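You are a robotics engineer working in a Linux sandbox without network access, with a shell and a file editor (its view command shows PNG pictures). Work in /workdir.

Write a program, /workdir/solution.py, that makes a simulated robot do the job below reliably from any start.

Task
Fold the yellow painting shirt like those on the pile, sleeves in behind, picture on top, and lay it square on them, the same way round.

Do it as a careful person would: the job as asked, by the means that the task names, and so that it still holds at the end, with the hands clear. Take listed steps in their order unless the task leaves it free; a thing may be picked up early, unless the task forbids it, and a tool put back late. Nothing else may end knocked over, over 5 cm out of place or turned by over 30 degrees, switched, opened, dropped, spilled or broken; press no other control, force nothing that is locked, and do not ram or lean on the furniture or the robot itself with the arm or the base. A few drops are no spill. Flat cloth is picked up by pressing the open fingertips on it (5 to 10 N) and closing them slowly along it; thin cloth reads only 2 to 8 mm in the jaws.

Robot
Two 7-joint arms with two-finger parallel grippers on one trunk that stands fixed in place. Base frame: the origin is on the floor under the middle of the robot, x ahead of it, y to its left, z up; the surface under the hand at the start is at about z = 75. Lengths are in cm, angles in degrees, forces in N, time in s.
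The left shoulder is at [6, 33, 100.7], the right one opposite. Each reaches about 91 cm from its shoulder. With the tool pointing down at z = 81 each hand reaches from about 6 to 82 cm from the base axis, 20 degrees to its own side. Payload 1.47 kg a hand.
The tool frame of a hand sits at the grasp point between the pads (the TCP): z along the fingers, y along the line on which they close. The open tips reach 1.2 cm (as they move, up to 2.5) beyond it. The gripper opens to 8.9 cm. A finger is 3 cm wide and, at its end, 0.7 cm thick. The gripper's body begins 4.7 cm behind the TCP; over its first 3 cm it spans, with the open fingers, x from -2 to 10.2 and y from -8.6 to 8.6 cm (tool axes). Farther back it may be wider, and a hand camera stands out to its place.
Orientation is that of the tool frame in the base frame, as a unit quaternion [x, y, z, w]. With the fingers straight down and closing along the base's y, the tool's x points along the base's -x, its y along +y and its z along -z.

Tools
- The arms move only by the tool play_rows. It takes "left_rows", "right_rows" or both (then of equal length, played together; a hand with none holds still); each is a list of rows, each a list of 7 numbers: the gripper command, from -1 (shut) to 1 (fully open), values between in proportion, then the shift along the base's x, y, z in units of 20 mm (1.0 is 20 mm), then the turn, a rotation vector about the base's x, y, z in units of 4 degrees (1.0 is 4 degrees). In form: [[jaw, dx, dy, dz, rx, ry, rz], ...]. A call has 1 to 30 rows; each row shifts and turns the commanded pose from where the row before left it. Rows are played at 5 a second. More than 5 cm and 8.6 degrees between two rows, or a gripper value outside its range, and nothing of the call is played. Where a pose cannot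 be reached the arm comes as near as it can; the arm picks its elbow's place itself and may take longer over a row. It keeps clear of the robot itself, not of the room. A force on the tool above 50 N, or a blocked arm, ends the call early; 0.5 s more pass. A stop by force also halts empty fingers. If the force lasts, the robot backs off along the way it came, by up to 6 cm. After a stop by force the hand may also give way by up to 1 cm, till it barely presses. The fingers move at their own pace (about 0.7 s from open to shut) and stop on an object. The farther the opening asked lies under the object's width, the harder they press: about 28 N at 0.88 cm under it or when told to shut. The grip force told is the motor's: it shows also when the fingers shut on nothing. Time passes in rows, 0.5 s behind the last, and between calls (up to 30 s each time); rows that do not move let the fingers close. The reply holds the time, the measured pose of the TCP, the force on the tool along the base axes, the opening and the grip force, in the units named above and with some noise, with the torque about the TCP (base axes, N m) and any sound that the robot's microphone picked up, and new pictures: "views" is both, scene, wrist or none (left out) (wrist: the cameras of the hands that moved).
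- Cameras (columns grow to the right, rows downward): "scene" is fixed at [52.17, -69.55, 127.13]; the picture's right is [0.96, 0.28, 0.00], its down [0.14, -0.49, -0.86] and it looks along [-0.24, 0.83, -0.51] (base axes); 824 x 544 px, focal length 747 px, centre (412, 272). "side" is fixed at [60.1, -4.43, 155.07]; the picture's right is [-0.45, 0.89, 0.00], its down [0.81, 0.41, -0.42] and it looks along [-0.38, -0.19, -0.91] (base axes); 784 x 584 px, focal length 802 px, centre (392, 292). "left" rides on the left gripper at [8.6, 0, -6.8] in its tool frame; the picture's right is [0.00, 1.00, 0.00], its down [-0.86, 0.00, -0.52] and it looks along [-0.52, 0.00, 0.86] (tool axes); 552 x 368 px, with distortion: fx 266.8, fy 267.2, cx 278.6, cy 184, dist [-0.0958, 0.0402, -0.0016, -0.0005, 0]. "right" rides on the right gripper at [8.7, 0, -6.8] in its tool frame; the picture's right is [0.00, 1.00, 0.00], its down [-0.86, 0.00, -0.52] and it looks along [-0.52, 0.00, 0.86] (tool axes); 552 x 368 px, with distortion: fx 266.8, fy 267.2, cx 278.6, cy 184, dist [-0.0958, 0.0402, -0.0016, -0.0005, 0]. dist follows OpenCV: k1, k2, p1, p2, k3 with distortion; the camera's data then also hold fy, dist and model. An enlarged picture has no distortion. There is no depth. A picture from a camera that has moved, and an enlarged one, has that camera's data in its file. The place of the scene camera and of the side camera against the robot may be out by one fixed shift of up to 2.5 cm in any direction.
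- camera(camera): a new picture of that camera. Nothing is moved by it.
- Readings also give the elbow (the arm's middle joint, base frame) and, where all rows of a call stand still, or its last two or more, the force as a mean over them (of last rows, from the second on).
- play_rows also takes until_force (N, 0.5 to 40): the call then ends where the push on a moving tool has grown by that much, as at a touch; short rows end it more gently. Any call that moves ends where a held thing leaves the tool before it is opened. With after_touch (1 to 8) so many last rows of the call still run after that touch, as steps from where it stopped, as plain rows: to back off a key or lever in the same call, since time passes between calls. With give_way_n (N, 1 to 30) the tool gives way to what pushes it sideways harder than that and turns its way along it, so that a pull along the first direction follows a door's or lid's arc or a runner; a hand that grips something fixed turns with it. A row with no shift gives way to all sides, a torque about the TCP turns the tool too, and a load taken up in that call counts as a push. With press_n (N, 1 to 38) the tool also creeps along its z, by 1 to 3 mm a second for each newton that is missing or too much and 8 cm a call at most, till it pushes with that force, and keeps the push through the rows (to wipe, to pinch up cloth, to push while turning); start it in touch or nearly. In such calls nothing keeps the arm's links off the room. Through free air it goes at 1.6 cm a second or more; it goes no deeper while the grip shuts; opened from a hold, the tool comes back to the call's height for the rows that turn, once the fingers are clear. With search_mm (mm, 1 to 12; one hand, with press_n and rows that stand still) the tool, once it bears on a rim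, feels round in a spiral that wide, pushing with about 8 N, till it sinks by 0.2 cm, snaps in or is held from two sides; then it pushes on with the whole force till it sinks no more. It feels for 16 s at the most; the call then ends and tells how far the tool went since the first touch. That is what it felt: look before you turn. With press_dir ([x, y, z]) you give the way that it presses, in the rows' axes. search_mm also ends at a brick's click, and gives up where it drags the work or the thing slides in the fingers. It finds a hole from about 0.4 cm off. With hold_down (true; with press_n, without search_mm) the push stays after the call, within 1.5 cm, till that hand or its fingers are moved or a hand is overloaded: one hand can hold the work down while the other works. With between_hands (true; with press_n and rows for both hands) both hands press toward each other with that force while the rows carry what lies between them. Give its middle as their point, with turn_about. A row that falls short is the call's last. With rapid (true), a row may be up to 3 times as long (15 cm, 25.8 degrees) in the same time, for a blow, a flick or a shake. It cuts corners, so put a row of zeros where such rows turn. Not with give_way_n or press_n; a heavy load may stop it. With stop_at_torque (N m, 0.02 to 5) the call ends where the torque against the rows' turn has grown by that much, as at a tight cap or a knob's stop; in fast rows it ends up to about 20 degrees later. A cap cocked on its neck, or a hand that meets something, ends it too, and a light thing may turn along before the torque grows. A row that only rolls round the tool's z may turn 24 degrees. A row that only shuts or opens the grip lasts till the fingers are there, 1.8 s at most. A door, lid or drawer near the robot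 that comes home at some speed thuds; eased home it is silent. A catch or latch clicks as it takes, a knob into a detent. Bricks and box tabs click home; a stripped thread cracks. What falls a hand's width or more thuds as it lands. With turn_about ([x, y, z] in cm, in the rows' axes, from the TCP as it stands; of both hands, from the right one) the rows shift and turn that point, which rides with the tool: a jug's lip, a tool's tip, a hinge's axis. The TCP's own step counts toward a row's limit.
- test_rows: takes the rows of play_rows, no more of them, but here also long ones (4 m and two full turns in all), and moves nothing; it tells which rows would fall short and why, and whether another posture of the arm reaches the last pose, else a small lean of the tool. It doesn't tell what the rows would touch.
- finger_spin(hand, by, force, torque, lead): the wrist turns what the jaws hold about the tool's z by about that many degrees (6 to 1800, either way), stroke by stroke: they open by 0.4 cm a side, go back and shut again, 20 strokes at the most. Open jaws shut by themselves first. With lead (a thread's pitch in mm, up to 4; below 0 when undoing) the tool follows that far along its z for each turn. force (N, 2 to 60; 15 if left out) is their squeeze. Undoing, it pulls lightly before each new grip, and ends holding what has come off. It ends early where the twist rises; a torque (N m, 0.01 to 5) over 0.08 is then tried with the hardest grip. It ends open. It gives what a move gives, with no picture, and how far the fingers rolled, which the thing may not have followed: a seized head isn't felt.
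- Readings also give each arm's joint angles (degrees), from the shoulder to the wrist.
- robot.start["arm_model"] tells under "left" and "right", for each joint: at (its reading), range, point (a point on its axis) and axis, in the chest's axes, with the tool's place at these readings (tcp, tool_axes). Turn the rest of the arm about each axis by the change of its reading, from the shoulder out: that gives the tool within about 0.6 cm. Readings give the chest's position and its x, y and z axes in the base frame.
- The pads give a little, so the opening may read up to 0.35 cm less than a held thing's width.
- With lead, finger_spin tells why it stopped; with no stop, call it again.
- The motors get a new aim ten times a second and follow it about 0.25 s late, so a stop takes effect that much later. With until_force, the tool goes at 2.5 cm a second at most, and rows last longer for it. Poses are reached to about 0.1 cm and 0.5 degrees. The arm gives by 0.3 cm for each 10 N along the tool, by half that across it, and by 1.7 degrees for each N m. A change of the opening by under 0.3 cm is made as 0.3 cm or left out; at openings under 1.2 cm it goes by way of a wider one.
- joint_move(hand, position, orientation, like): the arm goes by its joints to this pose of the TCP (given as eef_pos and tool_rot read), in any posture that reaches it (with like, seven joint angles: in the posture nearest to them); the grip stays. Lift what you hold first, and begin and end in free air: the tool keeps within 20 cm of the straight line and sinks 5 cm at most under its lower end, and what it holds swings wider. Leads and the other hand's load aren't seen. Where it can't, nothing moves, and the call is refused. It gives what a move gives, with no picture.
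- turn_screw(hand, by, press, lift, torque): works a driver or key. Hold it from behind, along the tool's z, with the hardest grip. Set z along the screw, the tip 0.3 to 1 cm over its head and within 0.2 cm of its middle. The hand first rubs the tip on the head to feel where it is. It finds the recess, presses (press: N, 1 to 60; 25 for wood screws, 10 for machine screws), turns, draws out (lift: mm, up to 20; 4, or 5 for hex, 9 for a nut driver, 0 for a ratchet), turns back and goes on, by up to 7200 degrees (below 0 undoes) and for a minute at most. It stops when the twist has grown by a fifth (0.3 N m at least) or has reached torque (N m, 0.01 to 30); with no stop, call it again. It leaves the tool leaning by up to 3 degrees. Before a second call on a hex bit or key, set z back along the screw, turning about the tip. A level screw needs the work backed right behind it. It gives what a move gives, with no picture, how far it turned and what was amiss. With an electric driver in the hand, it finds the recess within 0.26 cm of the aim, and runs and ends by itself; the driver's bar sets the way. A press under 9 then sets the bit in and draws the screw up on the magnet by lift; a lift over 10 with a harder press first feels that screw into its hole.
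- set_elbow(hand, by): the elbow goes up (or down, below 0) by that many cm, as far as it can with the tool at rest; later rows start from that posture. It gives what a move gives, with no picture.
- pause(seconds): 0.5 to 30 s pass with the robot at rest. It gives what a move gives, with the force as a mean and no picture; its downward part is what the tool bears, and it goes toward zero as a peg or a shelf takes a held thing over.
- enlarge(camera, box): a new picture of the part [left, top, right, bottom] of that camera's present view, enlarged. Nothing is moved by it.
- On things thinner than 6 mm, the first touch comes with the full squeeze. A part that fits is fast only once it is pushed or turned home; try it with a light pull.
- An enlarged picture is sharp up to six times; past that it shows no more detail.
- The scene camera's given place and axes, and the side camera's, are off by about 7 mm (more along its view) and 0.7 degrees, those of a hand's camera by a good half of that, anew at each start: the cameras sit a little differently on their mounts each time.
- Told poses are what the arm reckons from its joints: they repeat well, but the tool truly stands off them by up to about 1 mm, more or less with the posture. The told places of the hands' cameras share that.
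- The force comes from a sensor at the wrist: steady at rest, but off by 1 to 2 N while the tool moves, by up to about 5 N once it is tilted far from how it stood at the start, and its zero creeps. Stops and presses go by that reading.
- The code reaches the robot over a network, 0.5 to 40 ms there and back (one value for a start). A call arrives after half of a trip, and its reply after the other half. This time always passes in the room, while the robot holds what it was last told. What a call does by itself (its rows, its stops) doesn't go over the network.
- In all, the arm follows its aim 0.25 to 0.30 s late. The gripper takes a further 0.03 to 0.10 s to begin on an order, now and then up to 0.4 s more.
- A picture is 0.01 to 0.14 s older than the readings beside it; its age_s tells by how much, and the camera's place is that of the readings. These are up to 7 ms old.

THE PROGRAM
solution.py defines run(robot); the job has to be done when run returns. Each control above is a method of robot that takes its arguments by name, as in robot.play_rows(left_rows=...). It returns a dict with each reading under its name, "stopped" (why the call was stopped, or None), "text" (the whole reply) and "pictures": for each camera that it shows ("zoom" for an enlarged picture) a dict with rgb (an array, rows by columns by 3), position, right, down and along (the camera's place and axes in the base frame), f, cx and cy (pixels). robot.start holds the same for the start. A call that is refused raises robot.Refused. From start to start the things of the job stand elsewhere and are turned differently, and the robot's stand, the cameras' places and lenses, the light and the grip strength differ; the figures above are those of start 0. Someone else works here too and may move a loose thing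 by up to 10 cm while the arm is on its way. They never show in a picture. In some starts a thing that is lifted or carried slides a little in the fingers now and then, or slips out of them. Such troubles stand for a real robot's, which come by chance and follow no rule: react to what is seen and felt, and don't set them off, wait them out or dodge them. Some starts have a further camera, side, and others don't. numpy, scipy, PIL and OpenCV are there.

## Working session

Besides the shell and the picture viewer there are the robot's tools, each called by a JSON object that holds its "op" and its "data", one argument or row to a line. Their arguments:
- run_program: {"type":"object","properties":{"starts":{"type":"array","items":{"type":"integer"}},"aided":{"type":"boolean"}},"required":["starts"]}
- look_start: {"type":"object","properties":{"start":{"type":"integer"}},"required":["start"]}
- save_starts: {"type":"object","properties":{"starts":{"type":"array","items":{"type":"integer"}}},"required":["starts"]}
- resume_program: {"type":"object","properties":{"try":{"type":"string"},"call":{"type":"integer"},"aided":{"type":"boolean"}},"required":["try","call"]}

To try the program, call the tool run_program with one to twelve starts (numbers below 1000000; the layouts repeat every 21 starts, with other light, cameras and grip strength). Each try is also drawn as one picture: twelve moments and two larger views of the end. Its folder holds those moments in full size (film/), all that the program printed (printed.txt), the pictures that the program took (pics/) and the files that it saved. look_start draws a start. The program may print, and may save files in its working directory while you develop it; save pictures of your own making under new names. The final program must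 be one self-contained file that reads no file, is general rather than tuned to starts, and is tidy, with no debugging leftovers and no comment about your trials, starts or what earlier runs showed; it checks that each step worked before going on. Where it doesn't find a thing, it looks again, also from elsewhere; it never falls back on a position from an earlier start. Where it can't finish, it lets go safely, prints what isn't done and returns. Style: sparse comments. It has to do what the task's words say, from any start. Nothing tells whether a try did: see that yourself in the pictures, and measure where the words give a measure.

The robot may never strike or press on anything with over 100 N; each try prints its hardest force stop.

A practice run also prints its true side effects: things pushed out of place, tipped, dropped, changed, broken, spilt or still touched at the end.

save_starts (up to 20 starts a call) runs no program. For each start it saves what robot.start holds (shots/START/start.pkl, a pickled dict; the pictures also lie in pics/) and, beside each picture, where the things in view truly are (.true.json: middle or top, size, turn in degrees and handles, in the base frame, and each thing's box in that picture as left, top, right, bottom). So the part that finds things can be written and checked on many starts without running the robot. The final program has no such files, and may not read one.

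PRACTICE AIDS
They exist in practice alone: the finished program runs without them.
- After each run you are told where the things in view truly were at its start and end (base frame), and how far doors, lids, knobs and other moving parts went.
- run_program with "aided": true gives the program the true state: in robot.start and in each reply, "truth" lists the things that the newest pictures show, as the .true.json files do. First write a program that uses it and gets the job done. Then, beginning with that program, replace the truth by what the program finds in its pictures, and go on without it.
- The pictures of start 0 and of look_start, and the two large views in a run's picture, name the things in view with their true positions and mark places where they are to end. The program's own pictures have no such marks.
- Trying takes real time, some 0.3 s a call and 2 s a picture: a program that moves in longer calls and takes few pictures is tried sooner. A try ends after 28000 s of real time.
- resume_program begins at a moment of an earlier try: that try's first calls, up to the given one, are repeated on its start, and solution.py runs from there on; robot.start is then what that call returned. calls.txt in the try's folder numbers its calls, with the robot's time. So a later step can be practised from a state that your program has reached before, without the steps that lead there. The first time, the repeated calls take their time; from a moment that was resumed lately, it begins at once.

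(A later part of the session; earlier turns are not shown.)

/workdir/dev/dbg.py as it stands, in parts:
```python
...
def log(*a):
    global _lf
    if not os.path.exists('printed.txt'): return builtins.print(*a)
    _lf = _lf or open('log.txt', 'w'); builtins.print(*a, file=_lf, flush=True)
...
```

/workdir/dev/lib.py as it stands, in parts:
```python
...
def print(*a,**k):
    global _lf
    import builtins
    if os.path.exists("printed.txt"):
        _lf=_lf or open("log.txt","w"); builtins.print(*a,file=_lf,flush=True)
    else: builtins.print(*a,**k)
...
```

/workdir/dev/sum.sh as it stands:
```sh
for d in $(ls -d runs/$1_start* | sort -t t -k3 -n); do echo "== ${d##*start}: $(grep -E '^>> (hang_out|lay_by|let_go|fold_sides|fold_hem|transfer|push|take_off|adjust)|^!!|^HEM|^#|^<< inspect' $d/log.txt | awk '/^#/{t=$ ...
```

```bash
cd /workdir; cat dev/mock.py; cat dev/kin.py; cat dev/folds.py dev/seq.py dev/ex.sh dev/tl.sh dev/sheet.py; ls runs | tail -30; df -h /workdir | tail -1
```

```text
import sys, os, json, glob, importlib.util
sys.path.insert(0,'/workdir/dev')
from kin import *
class Refused(Exception): pass
TEE=np.array([(15.5,0),(15.5,26),(19,24.5),(24,33),(14,39),(6,42),(0,40.5),(-6,42),(-14,39),(-24,33),(-19,24.5),(-15.5,26),(-15.5,0)],float)
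class Mock:
    Refused=Refused
    def __init__(s,n,table=None):
        s.start=pickle.load(open(f'/workdir/shots/{n}/start.pkl','rb')); th={}
        for f in glob.glob(f'/workdir/shots/{n}/pics/*.true.json')+glob.glob(f'/workdir/shots/{(n+21)%42 if (n+21)%42<40 else n}/pics/*.true.json'):
            for t in json.load(open(f))['things']: th[(t['name'],t['centre'][2])]=t
        s.things=list(th.values()); s.start['truth']=s.things; s.start.setdefault('text','')
        s.q={h:np.array(s.start[h+'_joint angles']) for h in HANDS}; s.w={h:8.9 for h in HANDS}; s.t=0
        sh=thing(s.things,'yellow')[0]; s.cloth=np.array(sh['corners'])[:,:2]; s.pink=None
        s.pile=max(thing(s.things,'folded'),key=lambda t:t['centre'][2])
        T=json.load(open('/workdir/dev/tables.json')); s.table=T[n%21]
    def state(s,**k):
        d=dict(clock=s.t,stopped=None,text='',pictures={},truth=s.things,**k)
        for h in HANDS:
            p,R,_,_=K[h].fk(s.q[h]); d.update({h+'_eef_pos':p.tolist(),h+'_tool_rot':Rot.from_matrix(R).as_quat().tolist(),h+'_force':[0,0,0],h+'_gripper_width':max(.3,s.w[h]),h+'_gripper_force':20 if s.w[h]<.3 else 0,h+'_joint angles':s.q[h].tolist()})
        return d
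    def play_rows(s,left_rows=None,right_rows=None,**k):
        lim=3 if k.get('rapid') else 1
        for h,rows in(('left',left_rows),('right',right_rows)):
            if rows is None: continue
            assert 1<=len(rows)<=30
            p,R,_,_=K[h].fk(s.q[h]); R=Rot.from_matrix(R); worst=0
            for r in rows:
                r=np.array(r); assert abs(r[0])<=1 and np.linalg.norm(r[1:4])<=2.5*lim and np.linalg.norm(r[4:])<=2.15*lim
                if k.get('until_force') and p[2]+2*r[3]<79.2+2.45 and np.linalg.norm(p[:2]-s.pile['centre'][:2])<6:
                    p[2]=79.2+2.45; s.q[h],e=K[h].ik(s.q[h],p,R); return dict(s.state(),stopped='force')
                p=p+2*r[1:4]; R=Rot.from_rotvec(4*r[4:],degrees=True)*R; s.q[h],e=K[h].ik(s.q[h],p,R); s.w[h]=(r[0]+1)*4.45; worst=max(worst,e)
            if worst>.6: print(f'!!! {h} short by {worst:.1f} -> {p} {np.round(s.q[h])}')
            n=len(rows)
        if left_rows and right_rows: assert len(left_rows)==len(right_rows)
        s.t+=n*.2+.5
        d=s.state()
        return d
    def joint_move(s,hand,position,orientation,like):
        s.q[hand],e=K[hand].ik(like,np.array(position),Rot.from_quat(orientation),80); s.t+=3
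        if e>.5: print('!!! joint move fails')
        return s.state()
    def test_rows(s,**k): return dict(text="")
    def pause(s,seconds): s.t+=seconds; return s.state()
    def cam(s,c,box=None):
        if c in HANDS:
            p,R,_,_=K[c].fk(s.q[c]); C=R@np.array([[0,1,0],[-.8565,0,-.5162],[-.5162,0,.8565]]).T
            pic=dict(position=p+R@CAMP,right=C[:,0],down=C[:,1],along=C[:,2],f=267.,cx=276.,cy=184.)
        else: pic={k:v for k,v in s.start['pictures'][c].items()}
        if box is not None:
            z=min(552/(box[2]-box[0]),368/(box[3]-box[1])); pic.update(f=pic['f']*z,cx=276-((box[0]+box[2])/2-pic['cx'])*z,cy=184-((box[1]+box[3])/2-pic['cy'])*z)
        im=np.full((368,552,3),(150,150,140),np.uint8); uv=np.stack(np.meshgrid(np.arange(552),np.arange(368)),-1)
        def paint(poly,z,col):
            X=onplane(pic,uv,z); m=np.zeros((800,1200),np.uint8); cv2.fillPoly(m,[np.round((np.array(poly)+[0,120])[:,::-1]*5).astype(np.int32)],255)
            im[(cv2.remap(m,((X[...,1]+120)*5).astype(np.float32),(X[...,0]*5).astype(np.float32),1)>127)&(rays(pic,uv)[...,2]<0)]=col
        x0,x1,y0,y1=s.table; paint([(x0,y0),(x1,y0),(x1,y1),(x0,y1)],75,(120,146,124)); paint(s.cloth,75.3,(190,160,76))
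        if s.pink is not None: paint(s.pink,75.3,(215,148,130))
        c0=np.array(s.pile['centre'][:2]); u=hd(s.pile['yaw']+90)[:2]; v=hd(s.pile['yaw']+180)[:2]
        paint([c0+u*a+v*b for a,b in[(-11.4,-9.4),(10,-9.4),(11.4,-5),(10.3,0),(11.4,5),(10,9.4),(-11.4,9.4)]],79.2,(190,160,76))
        paint([c0+u*(-6+5*np.cos(t))+v*3.8*np.sin(t) for t in np.arange(0,6.3,.3)],79.2,(215,148,130))
        pic['rgb']=np.clip(im+np.random.randn(368,552,3)*2,0,255).astype(np.uint8); return pic
    def camera(s,camera): return dict(s.state(),pictures={camera:s.cam(camera)})
    def enlarge(s,camera,box): return dict(s.state(),pictures={'zoom':s.cam(camera,box)})
    def flat(s,c,az,face=False):
        u=hd(az)[:2]; v=hd(az-90)[:2]; f=lambda P:np.array(c)+P[:,:1]*v+(P[:,1:]-21)*u
        s.cloth=f(TEE); t=thing(s.things,'yellow')[0]; t['own_corners']=np.c_[s.cloth[[0,-1,3,-4]],[75]*4].tolist()
        s.pink=f(np.array([(4,21),(4,31),(-4,31),(-4,21.)])) if face else None
def load(f='/workdir/solution.py'):
    sp=importlib.util.spec_from_file_location('sol',f); m=importlib.util.module_from_spec(sp); sp.loader.exec_module(m); return m
if __name__=='__main__':
    m=load()
    for n in map(int,sys.argv[1:]):
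        os.makedirs(f'/tmp/mock/0_start{n}',exist_ok=True); os.chdir(f'/tmp/mock/0_start{n}'); print('=====',n); m.run(Mock(n))
import sys; sys.path.insert(0,'/workdir/dev')
from lib import *
D=pickle.load(open('/workdir/shots/0/start.pkl','rb'))
class Kin:
    def __init__(s,h):
        m=D['arm_model'][h]; s.at=np.array(m['at']); s.pt=np.array(m['point'])+[0,0,100.7]; s.ax=np.array([unit(a) for a in m['axis']])
        s.tcp=np.array(m['tcp'])+[0,0,100.7]; s.R=Rot.from_matrix(np.array(m['tool_axes']).T).as_matrix(); s.lim=np.array(m['range'])
    def fk(s,q):
        R=np.eye(3); t=np.zeros(3); P=[];A=[]
        for i in range(7):
            P.append(R@s.pt[i]+t);A.append(R@s.ax[i])
            Ri=cv2.Rodrigues(s.ax[i]*np.radians(q[i]-s.at[i]))[0]
            t=t+R@(s.pt[i]-Ri@s.pt[i]); R=R@Ri
        return R@s.tcp+t,R@s.R,np.array(P),np.array(A)
    def ik(s,q,p,R,it=30):
        q=np.array(q,float);R=R.as_matrix()
        for _ in range(it):
            x,Q,P,A=s.fk(q)
            e=np.r_[p-x,20*cv2.Rodrigues(R@Q.T)[0].ravel()]
            if np.linalg.norm(e)<.05:break
            J=np.r_[np.cross(A,x-P).T,20*A.T]
            dq=np.degrees(J.T@np.linalg.solve(J@J.T+2*np.eye(6),e))
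            if _<2:
                N=np.eye(7)-np.linalg.pinv(J)@J; dq+=N@np.array([0,0,-q[2]*.15,0,-q[4]*.15,0,0])
            dq*=min(1,10/np.abs(dq).max())
            q=np.clip(q+dq,s.lim[:,0]+3,s.lim[:,1]-3)
        return q,np.linalg.norm(e)
    def line(s,q,p,R,n=15):
        x,Q,_,_=s.fk(q);Q=Rot.from_matrix(Q);rv=(R*Q.inv()).as_rotvec();w=0
        for i in range(1,n+1):
            q,e=s.ik(q,x+(p-x)*i/n,Rot.from_rotvec(rv*i/n)*Q); w=max(w,e)
        return q,e,w
K={h:Kin(h) for h in HANDS}
if __name__=='__main__':
    k=K['right']
    for yaw,pitch in[(0,0),(0,-30),(30,-45),(45,-60),(60,-60),(90,-60),(60,-90),(90,-90),(0,31)]:
        print('yaw',yaw,'pitch',pitch)
        for x,y in[(25,-10),(35,0),(45,0),(55,0),(65,0),(75,0),(50,20),(60,20),(60,35),(70,20),(50,-20),(65,-20),(80,-20)]:
            ok=[z for z in range(77,175,5) if k.line(k.at,np.array([x,y,z]),down(yaw,pitch),6)[1]<.3]
            print('   ',(x,y),(ok[0],ok[-1],len(ok)) if ok else None,end='')
        print()
import sys,glob,os; sys.path.insert(0,'/workdir/dev')
from sheet import *
# folds.py run w start[:attempt]... : one row per folding attempt
run,w=sys.argv[1],int(sys.argv[2]); ims=[];L=[]; cols=int(os.environ.get('COLS',7))
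for s in sys.argv[3:]:
    s,_,at=s.partition(':'); d=(glob.glob(f'/workdir/runs/{run}_start{s}')+glob.glob(f'/workdir/runs/{run}_start{s}_*'))[0]
    fs=[f for f in sorted(glob.glob(d+'/v*.jpg'),key=lambda f:int(os.path.basename(f)[1:].split('_')[0])) if 'zside' not in f]; n=0
    for i,f in enumerate(fs):
        if 'fold_in' in f and 'fold_in' not in fs[i-1]:
            n+=1
            if at and int(at)!=n: continue
            row=[fs[i-1]]
            for g in fs[i:]:
                b=os.path.basename(g).split('_',1)[1]
                if b.startswith(('fold_in','fold_hem','Ppat','Padjust')): row.append(g)
                elif not b.startswith(('P','push','transfer')): break
            row=row[:cols-1]+row[cols-1:][-1:]
            for g in row: ims.append(cv2.imread(g)); L.append(s+' '+os.path.basename(g)[:-4])
            while len(ims)%cols: ims.append(np.zeros((330,330,3),np.uint8)); L.append('')
cv2.imwrite('/workdir/pics/a.png',sheet(ims,cols,w,L))
import sys,glob,os; sys.path.insert(0,'/workdir/dev')
from sheet import *
# seq.py run cols width starts... : HEM looks only
run,cols,w=sys.argv[1],int(sys.argv[2]),int(sys.argv[3]); ims=[];L=[]
for s in sys.argv[4:]:
    s,_,rng=s.partition(':'); d=f'/workdir/runs/{run}_start{s}'; name=None; k=0; lo,hi=(map(int,rng.split('-')) if rng else (0,99))
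    for l in open(d+'/log.txt'):
        if l.startswith('LOOK'): name=l.split()[1]
        if l.startswith('HEM'):
            t=l.split()
            if max(lo,1)<=k<=hi: ims.append(cv2.imread(f'{d}/{name}.jpg')); L.append(f"{s} {name[:14]} {t[t.index('area')-1]} {t[-1][0]}")
            k+=1
    while len(ims)%cols and not rng: ims.append(np.zeros((330,330,3),np.uint8)); L.append('')
cv2.imwrite('/workdir/pics/a.png',sheet(ims,cols,w,L))
# ex.sh cols width runs... : all saved views of these runs, and short logs
c=$1; w=$2; shift; shift
python3 - $c $w "$@" <<'P'
import sys,glob,os; sys.path.insert(0,'/workdir/dev')
from sheet import *
ims=[];L=[]
for r in sys.argv[3:]:
  for d in sorted(glob.glob(f'/workdir/runs/{r}*')):
    for f in sorted(glob.glob(d+'/v*.jpg')): ims.append(cv2.imread(f)); L.append(d.split('start')[-1]+' '+os.path.basename(f)[:-4])
cv2.imwrite('/workdir/pics/a.png',sheet(ims,int(sys.argv[1]),int(sys.argv[2]),L))
P
# tl.sh step runs... : short log from a step on
p=$1; shift
for r in "$@"; do for d in runs/${r}*; do echo == $d; awk "/>> $p/{p=1} p" $d/log.txt | grep -E "^#.* (pinch|haul|release)|find_folded F|^!!|LOOK" | sed -E 's/ J\[[^]]*\]//g; s/ R=[0-9]+//; s/ F\[[^]]*\]//g; s/corners=.* top_z/top_z/; s/own_corners.*//; s/\) F\(.*//' | cut -c1-130 ; done; done
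import cv2, numpy as np, sys
def sheet(ims, cols, w=None, labels=None):
    if w is None: w=ims[0].shape[1]
    h=int(max(im.shape[0]*w/im.shape[1] for im in ims))
    rows=(len(ims)+cols-1)//cols
    out=np.zeros((rows*h,cols*w,3),np.uint8)
    for i,im in enumerate(ims):
        if im.ndim==2: im=cv2.cvtColor(im,cv2.COLOR_GRAY2BGR)
        hh=int(im.shape[0]*w/im.shape[1])
        im=cv2.resize(im,(w,hh),interpolation=cv2.INTER_AREA)
        if labels: 
            cv2.putText(im,str(labels[i]),(3,14),0,0.5,(0,0,0),3);cv2.putText(im,str(labels[i]),(3,14),0,0.5,(255,255,255),1)
        out[i//cols*h:i//cols*h+hh,i%cols*w:i%cols*w+w]=im
    return out
if __name__=='__main__':
    out,cols,w=sys.argv[1],int(sys.argv[2]),int(sys.argv[3])
    fs=sys.argv[4:]
    cv2.imwrite(out,sheet([cv2.imread(f) for f in fs],cols,w,[f.split('/')[-1][:-4] for f in fs]))
030_start2
031_start11
032_start7
033_start2
034_start7
035_start7
036_start11
037_start7
038_start2
039_start18
040_start11
041_start7
042_start2
043_start18
044_start11
045_start18
046_start7
047_start18
048_start21
048_start22
048_start23
048_start24
048_start25
048_start27
048_start29
048_start31
048_start33
048_start35
048_start37
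048_start41
/dev/vda        252G  3.3G   78G   4% /
```

```bash
cd /workdir; cp dev/core.py dev/core_v4.py; cp dev/job.py dev/job_v4.py; sh dev/sum.sh 048; grep -h STACK runs/048_*/log.txt; grep -h STRIP runs/048_*/log.txt
```

```text
== 21: [-] hang_out [H] hem [Hu] hem [H*] hem [H*] fold_sides@131 fold_hem_over push transfer <1.25>@253 take_off [cu] hang_out [-] hang_out [c] sleeves [H] hem [H] hem [H] hem [H] hem [H*] fold_sides@476 !fold_sides:straight let_go T=542
== 22: [c] hang_out [H] hem [Hu] hem [H*] hem [H*] fold_sides@113 fold_hem_over transfer <0.86>@228 take_off [-u] hang_out [-u] hang_out [c] sleeves [H] hem [H] hem [H*] fold_sides@416 fold_hem_over transfer <0.97>@531 T=537
== 23: [-] hang_out [c] sleeves [-] hang_out [-] hang_out [c] sleeves [H] hem [-] hang_out [H] hem [H] hem [H*] fold_sides@307 fold_hem_over !pinch:cloth let_go take_off [-] hang_out [c] sleeves [H] hem [H] hem [H*] fold_sides@512 !fold_sides:straight let_go T=572
== 24: push [-] hang_out [-] hang_out [c] sleeves [-] hang_out [-] hang_out [-] hang_out [c] sleeves [H] hem [H] hem [H] hem [H*] fold_sides@358 fold_hem_over push transfer !pat:place let_go take_off !feel_height:place let_go push !push:place T=538
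== 25: [-] hang_out [c] hang_out [cu] sleeves [-] hang_out [c] sleeves [H] hem [-] hang_out [-] hang_out [cu] sleeves [Hu] hem [Hu*] hem [Hu] hem [H*] hem [H*] fold_sides@399 fold_hem_over push transfer <1.58>@522 take_off push [-u] hang_out T=622
== 27: [-] hang_out [H] hem [Hu] hem [H*] hem [H*] fold_sides@130 !fold_sides:straight let_go take_off [-] hang_out [c] sleeves [H] hem [H] hem [H*] fold_sides@311 fold_hem_over push transfer <1.22>@436 push T=463
== 29: [-] hang_out [H] hem [-] hang_out [Hu] hem [Hu] hem [Hu] hem [H*] hem [H*] fold_sides@227 fold_hem_over push transfer <1.46>@360 take_off push [cu] hang_out [-] hang_out [-u] hang_out [-u] hang_out [-] hang_out [cu] sleeves [Hu] hem T=620
== 31: push [-] hang_out [-u] hang_out [-] hang_out [-] hang_out [c] sleeves [H] hem [H] hem [H*] fold_sides@271 fold_hem_over transfer <0.86>@388 take_off [-u] hang_out [-] hang_out [c] sleeves [H] hem [H] hem [H*] fold_sides@587 T=621
== 33: [-] hang_out [-] hang_out [cu] sleeves [c] sleeves [H] hem [H] hem [H*] fold_sides@196 fold_hem_over push transfer <1.40>@326 take_off push [-u] hang_out [c] sleeves [H] hem [H] hem [H] hem [H] hem [H] hem [H] hem [H] hem [H] hang_out T=621
== 35: [-] hang_out [c] sleeves [H] hem [Hu] hem [H*] hem [H*] fold_sides@158 !fold_sides:straight let_go take_off [-] hang_out [-] hang_out [-] hang_out [c] sleeves [-] hang_out [c] sleeves [H] hem [Hu] hem [H*] hem [H*] fold_sides@515 fold_hem_over push transfer T=621
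== 37: [-] hang_out [H] hem [Hu] hem [H*] hem [H*] fold_sides@132 fold_hem_over transfer push transfer <0.88>@282 take_off push [cu] hang_out [c] sleeves [Hu] hem [Hu*] hem [Hu] hem [H] hem [H] hem [H*] fold_sides@514 fold_hem_over !fold_hem_over:fingers let_go push T=600
== 41: push [-] hang_out [Hu] hem [Hu] hem [Hu] hem [H*] hem [H*] fold_sides@170 fold_hem_over transfer <0.93>@272 take_off [-u] hang_out [cu] sleeves [H] hem [Hu] hem [H] hem [H] hem [H] hem [H] hem [H] hem [H*] fold_sides@543 fold_hem_over transfer T=620
STACK edges [ 2.2  1.  -1.1  0.6] print [ 3.1 -0.2] size [1.5 1.5] turn 4 jut 0.38 area 1.04
STACK edges [ 1.   0.6 -0.9  0.6] print [ 2.2 -1.4] size [0.8 1.2] turn 3 jut 0.27 area 1.08
STACK edges [ 1.6 -0.5 -0.8  2.4] print [ 1.  -1.7] size [1.4 2.3] turn -6 jut 0.56 area 1.04
STACK edges [ 1.6 -0.3 -0.9  1.2] print [ 3.9 -1. ] size [1.  1.6] turn -2 jut 0.38 area 1.19
STACK edges [ 1.9  0.3 -1.   1.4] print [ 3.1 -1.1] size [1.4 2.3] turn -2 jut 0.56 area 1.10
STACK edges [ 1.4  1.6 -0.9  1.3] print [3.4 0.4] size [0.8 3.6] turn -3 jut 0.94 area 1.13
STACK edges [ 2.1  0.  -0.8  0.8] print [1.5 0.3] size [2.  1.1] turn -1 jut 0.50 area 1.09
STACK edges [ 1.8  1.3 -1.1  1.6] print [ 2.9 -0.6] size [1.4 3.5] turn 0 jut 0.66 area 1.06
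STACK edges [ 2.2  0.2 -1.1  2. ] print [ 2.1 -1.1] size [1.6 2.2] turn -7 jut 0.70 area 1.14
STACK edges [ 1.2  1.  -0.7  0.4] print [ 2.3 -1. ] size [0.8 1.3] turn 4 jut 0.33 area 1.11
STRIP 2:-7.3/7.3 6:-7.6/8.0 10:-8.0/8.8 14:-9.0/9.4 18:-9.8/9.4 22:-9.9/9.4 26:-9.9/9.1 30:-9.9/9.1 34:-10.1/9.3 38:-10.3/9.1 u -0.1 43.2
STRIP 2:-7.5/7.7 6:-8.2/8.1 10:-8.6/8.9 14:-9.6/8.9 18:-10.0/8.9 22:-10.0/8.5 26:-10.2/8.7 30:-10.0/8.6 34:-10.0/8.7 38:-10.2/8.6 u -0.6 43.5
STRIP 2:-7.2/7.4 6:-7.8/7.8 10:-8.4/8.4 14:-8.8/8.5 18:-9.2/8.7 22:-9.6/9.1 26:-9.5/9.3 30:-9.3/9.4 34:-9.7/9.1 38:-10.6/9.0 u -0.2 44.0
STRIP 2:-7.6/7.4 6:-8.5/7.9 10:-9.2/8.4 14:-9.9/8.5 18:-10.0/8.6 22:-10.1/8.9 26:-10.0/9.0 30:-9.9/8.7 34:-10.0/8.8 38:-9.9/8.9 u -0.3 44.0
STRIP 2:-7.4/7.8 6:-8.0/8.2 10:-8.5/8.7 14:-8.8/8.8 18:-8.9/9.1 22:-9.3/9.2 26:-9.0/9.2 30:-9.1/9.1 34:-9.0/9.2 38:-8.9/9.3 u -0.1 43.9
STRIP 2:-8.3/8.3 6:-8.5/8.7 10:-8.6/9.2 14:-8.6/9.8 18:-8.7/10.1 22:-8.7/10.1 26:-8.7/10.3 30:-9.0/10.2 34:-9.8/10.0 38:-10.1/9.9 u -0.2 43.4
STRIP 2:-7.4/7.3 6:-7.7/7.6 10:-8.0/8.3 14:-8.9/8.7 18:-9.4/8.8 22:-9.7/8.9 26:-9.6/8.8 30:-9.7/8.9 34:-10.4/8.8 38:-10.7/8.1 u -0.2 43.4
STRIP 2:-7.8/8.4 6:-7.8/9.2 10:-7.8/9.4 14:-8.6/10.2 18:-8.8/10.6 22:-8.9/10.9 26:-8.7/11.1 30:-8.5/11.5 34:-8.5/11.9 38:-8.5/11.9 u -0.1 42.9
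STRIP 2:-7.4/7.8 6:-7.8/8.1 10:-7.9/8.3 14:-8.1/8.1 18:-8.5/8.2 22:-8.6/8.2 26:-8.6/8.4 30:-8.6/9.3 34:-8.7/10.1 38:-8.9/10.4 u -0.6 43.7
STRIP 2:-7.2/7.2 6:-7.7/7.8 10:-8.3/8.4 14:-8.5/9.0 18:-8.6/9.8 22:-8.9/10.2 26:-9.3/10.2 30:-9.9/10.2 34:-10.2/9.9 38:-9.8/9.5 u -0.4 41.7
STRIP 2:-7.0/7.2 6:-7.5/7.9 10:-8.0/8.2 14:-8.5/8.9 18:-9.0/9.4 22:-9.3/9.9 26:-9.2/10.2 30:-9.1/10.3 34:-9.0/10.4 38:-8.5/10.3 u -0.2 43.5
STRIP 2:-7.4/7.2 6:-7.6/7.8 10:-7.8/8.4 14:-8.3/8.7 18:-9.1/8.9 22:-9.1/8.9 26:-9.1/8.5 30:-9.2/8.2 34:-9.4/7.8 38:-9.8/8.2 u -0.3 41.6
STRIP 2:-7.0/7.2 6:-7.4/7.6 10:-7.8/8.6 14:-8.4/9.6 18:-8.6/9.8 22:-8.7/9.9 26:-8.5/9.9 30:-8.9/9.7 34:-9.1/9.7 38:-8.9/9.5 u -0.1 41.5
STRIP 2:-7.3/7.8 6:-8.3/8.0 10:-8.7/8.5 14:-9.2/8.9 18:-9.4/8.9 22:-9.4/9.0 26:-9.7/9.2 30:-9.9/9.2 34:-10.2/9.1 38:-10.0/9.1 u -0.7 42.6
STRIP 2:-7.8/7.5 6:-8.0/8.2 10:-8.4/8.5 14:-8.3/8.9 18:-8.6/9.0 22:-8.7/8.9 26:-8.8/9.0 30:-9.1/8.9 34:-9.4/8.8 38:-9.5/8.7 u -0.5 42.2
```

```bash
cd /workdir; python3 dev/folds.py 048 220 21 22 25 29 31 33 35 41
```

```text
(no output)
```

View /workdir/pics/a.png

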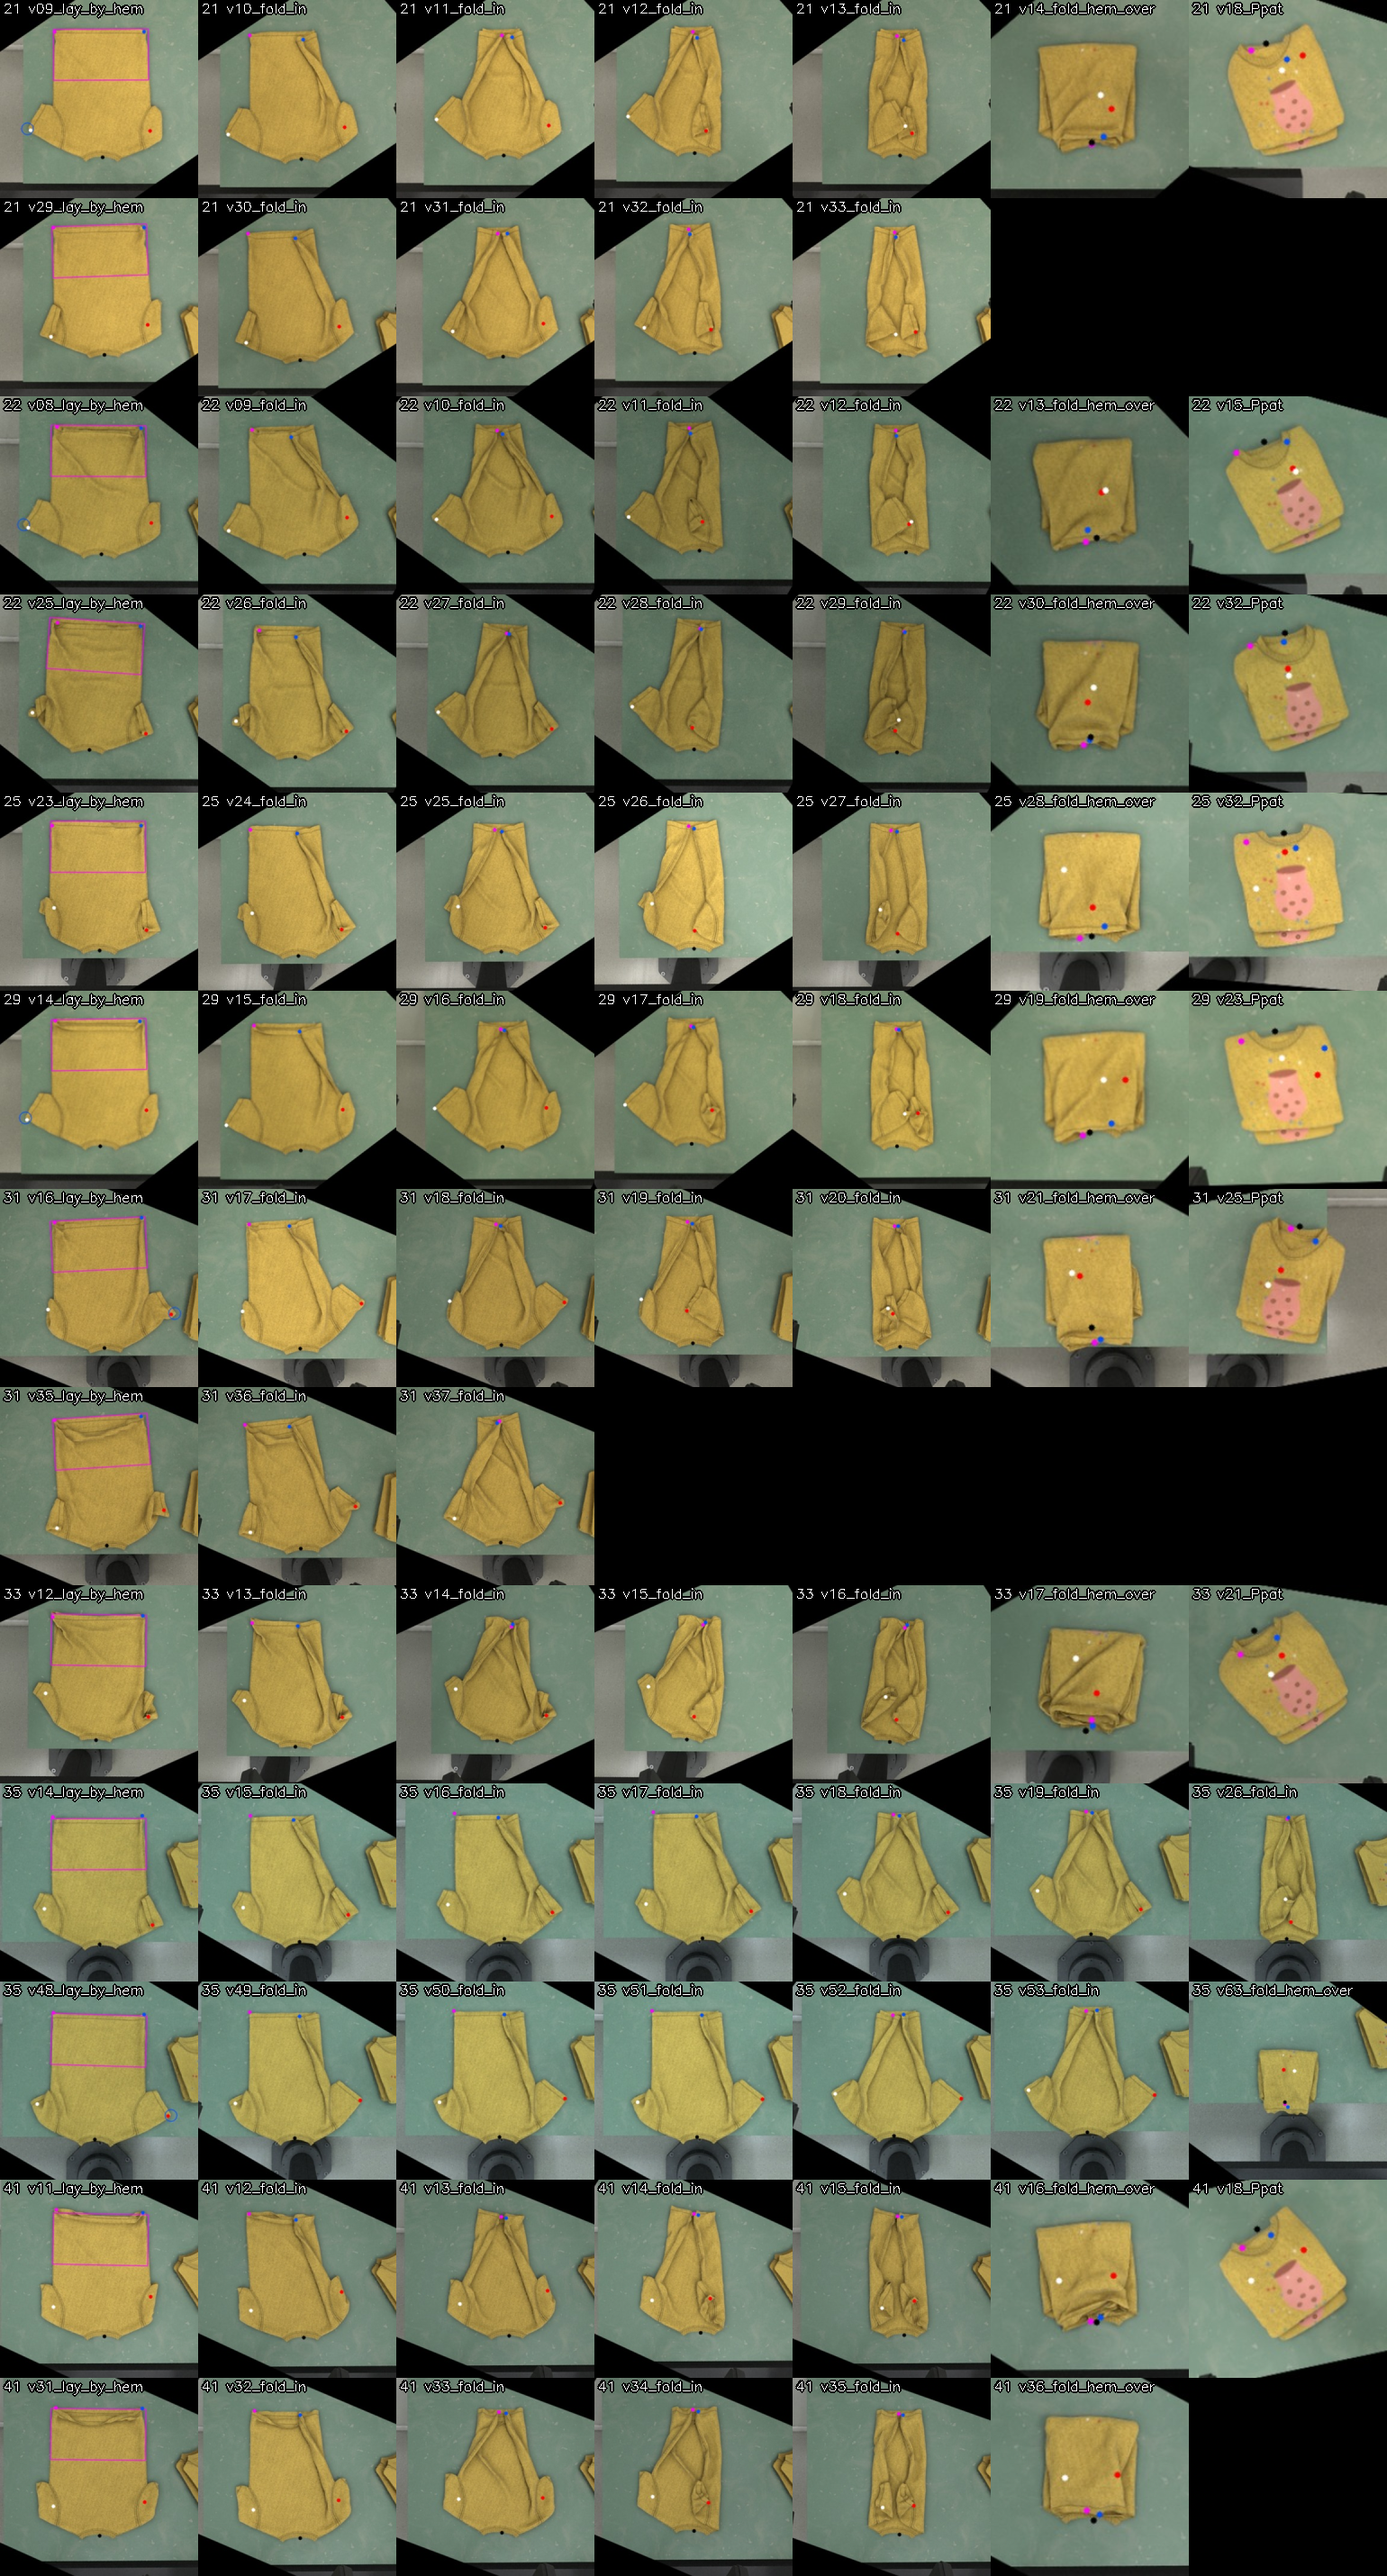

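```bash
cd /workdir; python3 - <<'P'
import re,glob,numpy as np,collections
rows=[]
for f in sorted(glob.glob('runs/048_*/log.txt')):
    L=open(f).read().splitlines(); ctx=''
    for i,l in enumerate(L):
        if l.startswith('>>') and l.split()[1] not in('pinch','lay'): ctx=l.split()[1]
        if not l.startswith('#'): continue
        for m in re.finditer(r'\|([lr]) \[(.*?)\](?: e=([\d.]+))? F\[.*?\] w=([\d.-]+) J\[(.*?)\]',l):
            J=np.array(m[5].split(','),int); rows.append((f.split('start')[1][:2],l.split()[0],l.split()[1],ctx,m[1],float(m[3] or 0),J,'STOP' in l))
print(len(rows))
for name in ['fly','pinch','haul','release']:
    R=[r for r in rows if r[2]==name]
    for lo,hi in [(0,30),(30,55),(55,85),(85,120),(120,180)]:
        S=[r for r in R if lo<=abs(r[6][2])<hi]
        print(name,'J3',lo,hi,len(S),'short>1.5:',sum(r[5]>(3.5 if name=='pinch' else 1.5) for r in S),'J1>130',sum(abs(r[6][0])>130 for r in S),'stop',sum(r[7] for r in S))
print(collections.Counter(r[2] for r in rows))
for r in rows:
    if r[5]>3.5 and r[2] not in('feel_height',): print(r)
P
```

```text
4277
fly J3 0 30 1191 short>1.5: 13 J1>130 0 stop 1
fly J3 30 55 405 short>1.5: 2 J1>130 0 stop 0
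fly J3 55 85 57 short>1.5: 0 J1>130 1 stop 0
fly J3 85 120 29 short>1.5: 5 J1>130 3 stop 1
fly J3 120 180 22 short>1.5: 0 J1>130 10 stop 0
pinch J3 0 30 584 short>1.5: 0 J1>130 0 stop 0
pinch J3 30 55 243 short>1.5: 0 J1>130 0 stop 0
pinch J3 55 85 17 short>1.5: 0 J1>130 0 stop 0
pinch J3 85 120 49 short>1.5: 0 J1>130 2 stop 0
pinch J3 120 180 18 short>1.5: 0 J1>130 3 stop 0
haul J3 0 30 610 short>1.5: 2 J1>130 0 stop 0
haul J3 30 55 220 short>1.5: 2 J1>130 0 stop 0
haul J3 55 85 33 short>1.5: 0 J1>130 0 stop 0
haul J3 85 120 27 short>1.5: 4 J1>130 6 stop 0
haul J3 120 180 26 short>1.5: 2 J1>130 18 stop 0
release J3 0 30 290 short>1.5: 0 J1>130 0 stop 0
release J3 30 55 111 short>1.5: 0 J1>130 0 stop 0
release J3 55 85 16 short>1.5: 0 J1>130 0 stop 0
release J3 85 120 9 short>1.5: 0 J1>130 2 stop 0
release J3 120 180 20 short>1.5: 0 J1>130 18 stop 0
Counter({'fly': 1704, 'haul': 916, 'pinch': 911, 'release': 446, '_straighten': 120, 'feel_height': 62, 'push': 52, 'pat': 40, 'let_go': 16, 'side_view': 10})
('21', '#140', 'fly', 'hang_out', 'l', 60.6, array([175, -74, -93,  79, -74,  91,  51]), False)
('23', '#87', 'haul', 'lay_by_hem', 'l', 4.0, array([ 40,  32,  36,  56, -15,  53,  62]), False)
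('23', '#88', 'haul', 'lay_by_hem', 'l', 52.2, array([ 40,  34,  35,  55, -13,  56,  67]), False)
('23', '#88', 'haul', 'lay_by_hem', 'r', 53.0, array([-161,  -29,  128,   54,   45,   98,  -18]), False)
('24', '#229', 'fly', 'pat', 'r', 52.4, array([-12,  83, 103,  62, -89, 105,   5]), False)
('24', '#231', 'fly', 'pat', 'r', 21.7, array([ -3,   8,  17, 106,   0,  66, -18]), False)
('24', '#234', 'fly', 'pat', 'r', 21.6, array([ -2,   8,  15, 106,   1,  66, -19]), False)
('24', '#238', 'fly', 'feel_height', 'r', 17.1, array([ -3,   7,  18, 109,  -2,  65,   6]), False)
('24', '#239', 'fly', 'feel_height', 'r', 32.2, array([ -2,   6,  18, 107,  -2,  68,   7]), False)
('24', '#241', 'fly', 'feel_height', 'r', 15.0, array([ -2,   9,  17, 109,  -2,  62,   6]), False)
('24', '#242', 'fly', 'feel_height', 'r', 34.6, array([ -2,   9,  17, 108,  -2,  63,   6]), False)
('24', '#244', 'fly', 'feel_height', 'r', 15.0, array([ -3,   9,  19, 109,  -2,  62,   6]), False)
('24', '#245', 'fly', 'feel_height', 'r', 34.6, array([ -3,   9,  19, 108,  -2,  63,   6]), False)
('24', '#248', 'fly', 'push', 'r', 26.1, array([  7, -20,  10, 127,  -1,  65, -50]), True)
('24', '#249', 'fly', 'push', 'r', 24.7, array([  7, -20,  10, 120,  -2,  72, -50]), False)
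('24', '#251', 'fly', 'push', 'r', 22.0, array([ 10, -15,  13, 127,  -6,  62, -53]), False)
('24', '#254', 'fly', 'push', 'r', 21.9, array([ 10, -14,  13, 127,  -5,  61, -53]), False)
('25', '#85', 'haul', 'lay_by_hem', 'l', 17.7, array([-84, -39, 112,  55,  48,  89,  17]), False)
('25', '#85', 'haul', 'lay_by_hem', 'r', 9.4, array([-157,  -31,  114,   57,   40,  113,    0]), False)
('25', '#86', 'haul', 'lay_by_hem', 'l', 42.6, array([-84, -40, 112,  55,  50,  88,  18]), False)
('25', '#86', 'haul', 'lay_by_hem', 'r', 50.9, array([-159,  -23,  127,   62,   32,  104,   -3]), False)
('27', '#200', 'fly', 'inspect', 'r', 21.0, array([-116,   28,  115,  134,  -29,   64,    2]), True)
('29', '#40', 'haul', 'lay_by_hem', 'l', 51.8, array([ 51,  33,  26,  56, -10,  52,  71]), False)
('29', '#40', 'haul', 'lay_by_hem', 'r', 50.7, array([-14,  23,   0,  55,  18, 104, -10]), False)
('29', '#157', 'pat', 'pat', 'r', 3.6, array([-114,   41,  112,  147,  -44,   61,   21]), False)
('41', '#126', 'pat', 'pat', 'r', 4.1, array([ 86, -59, -74, 143, -58,  76,  17]), False)
```

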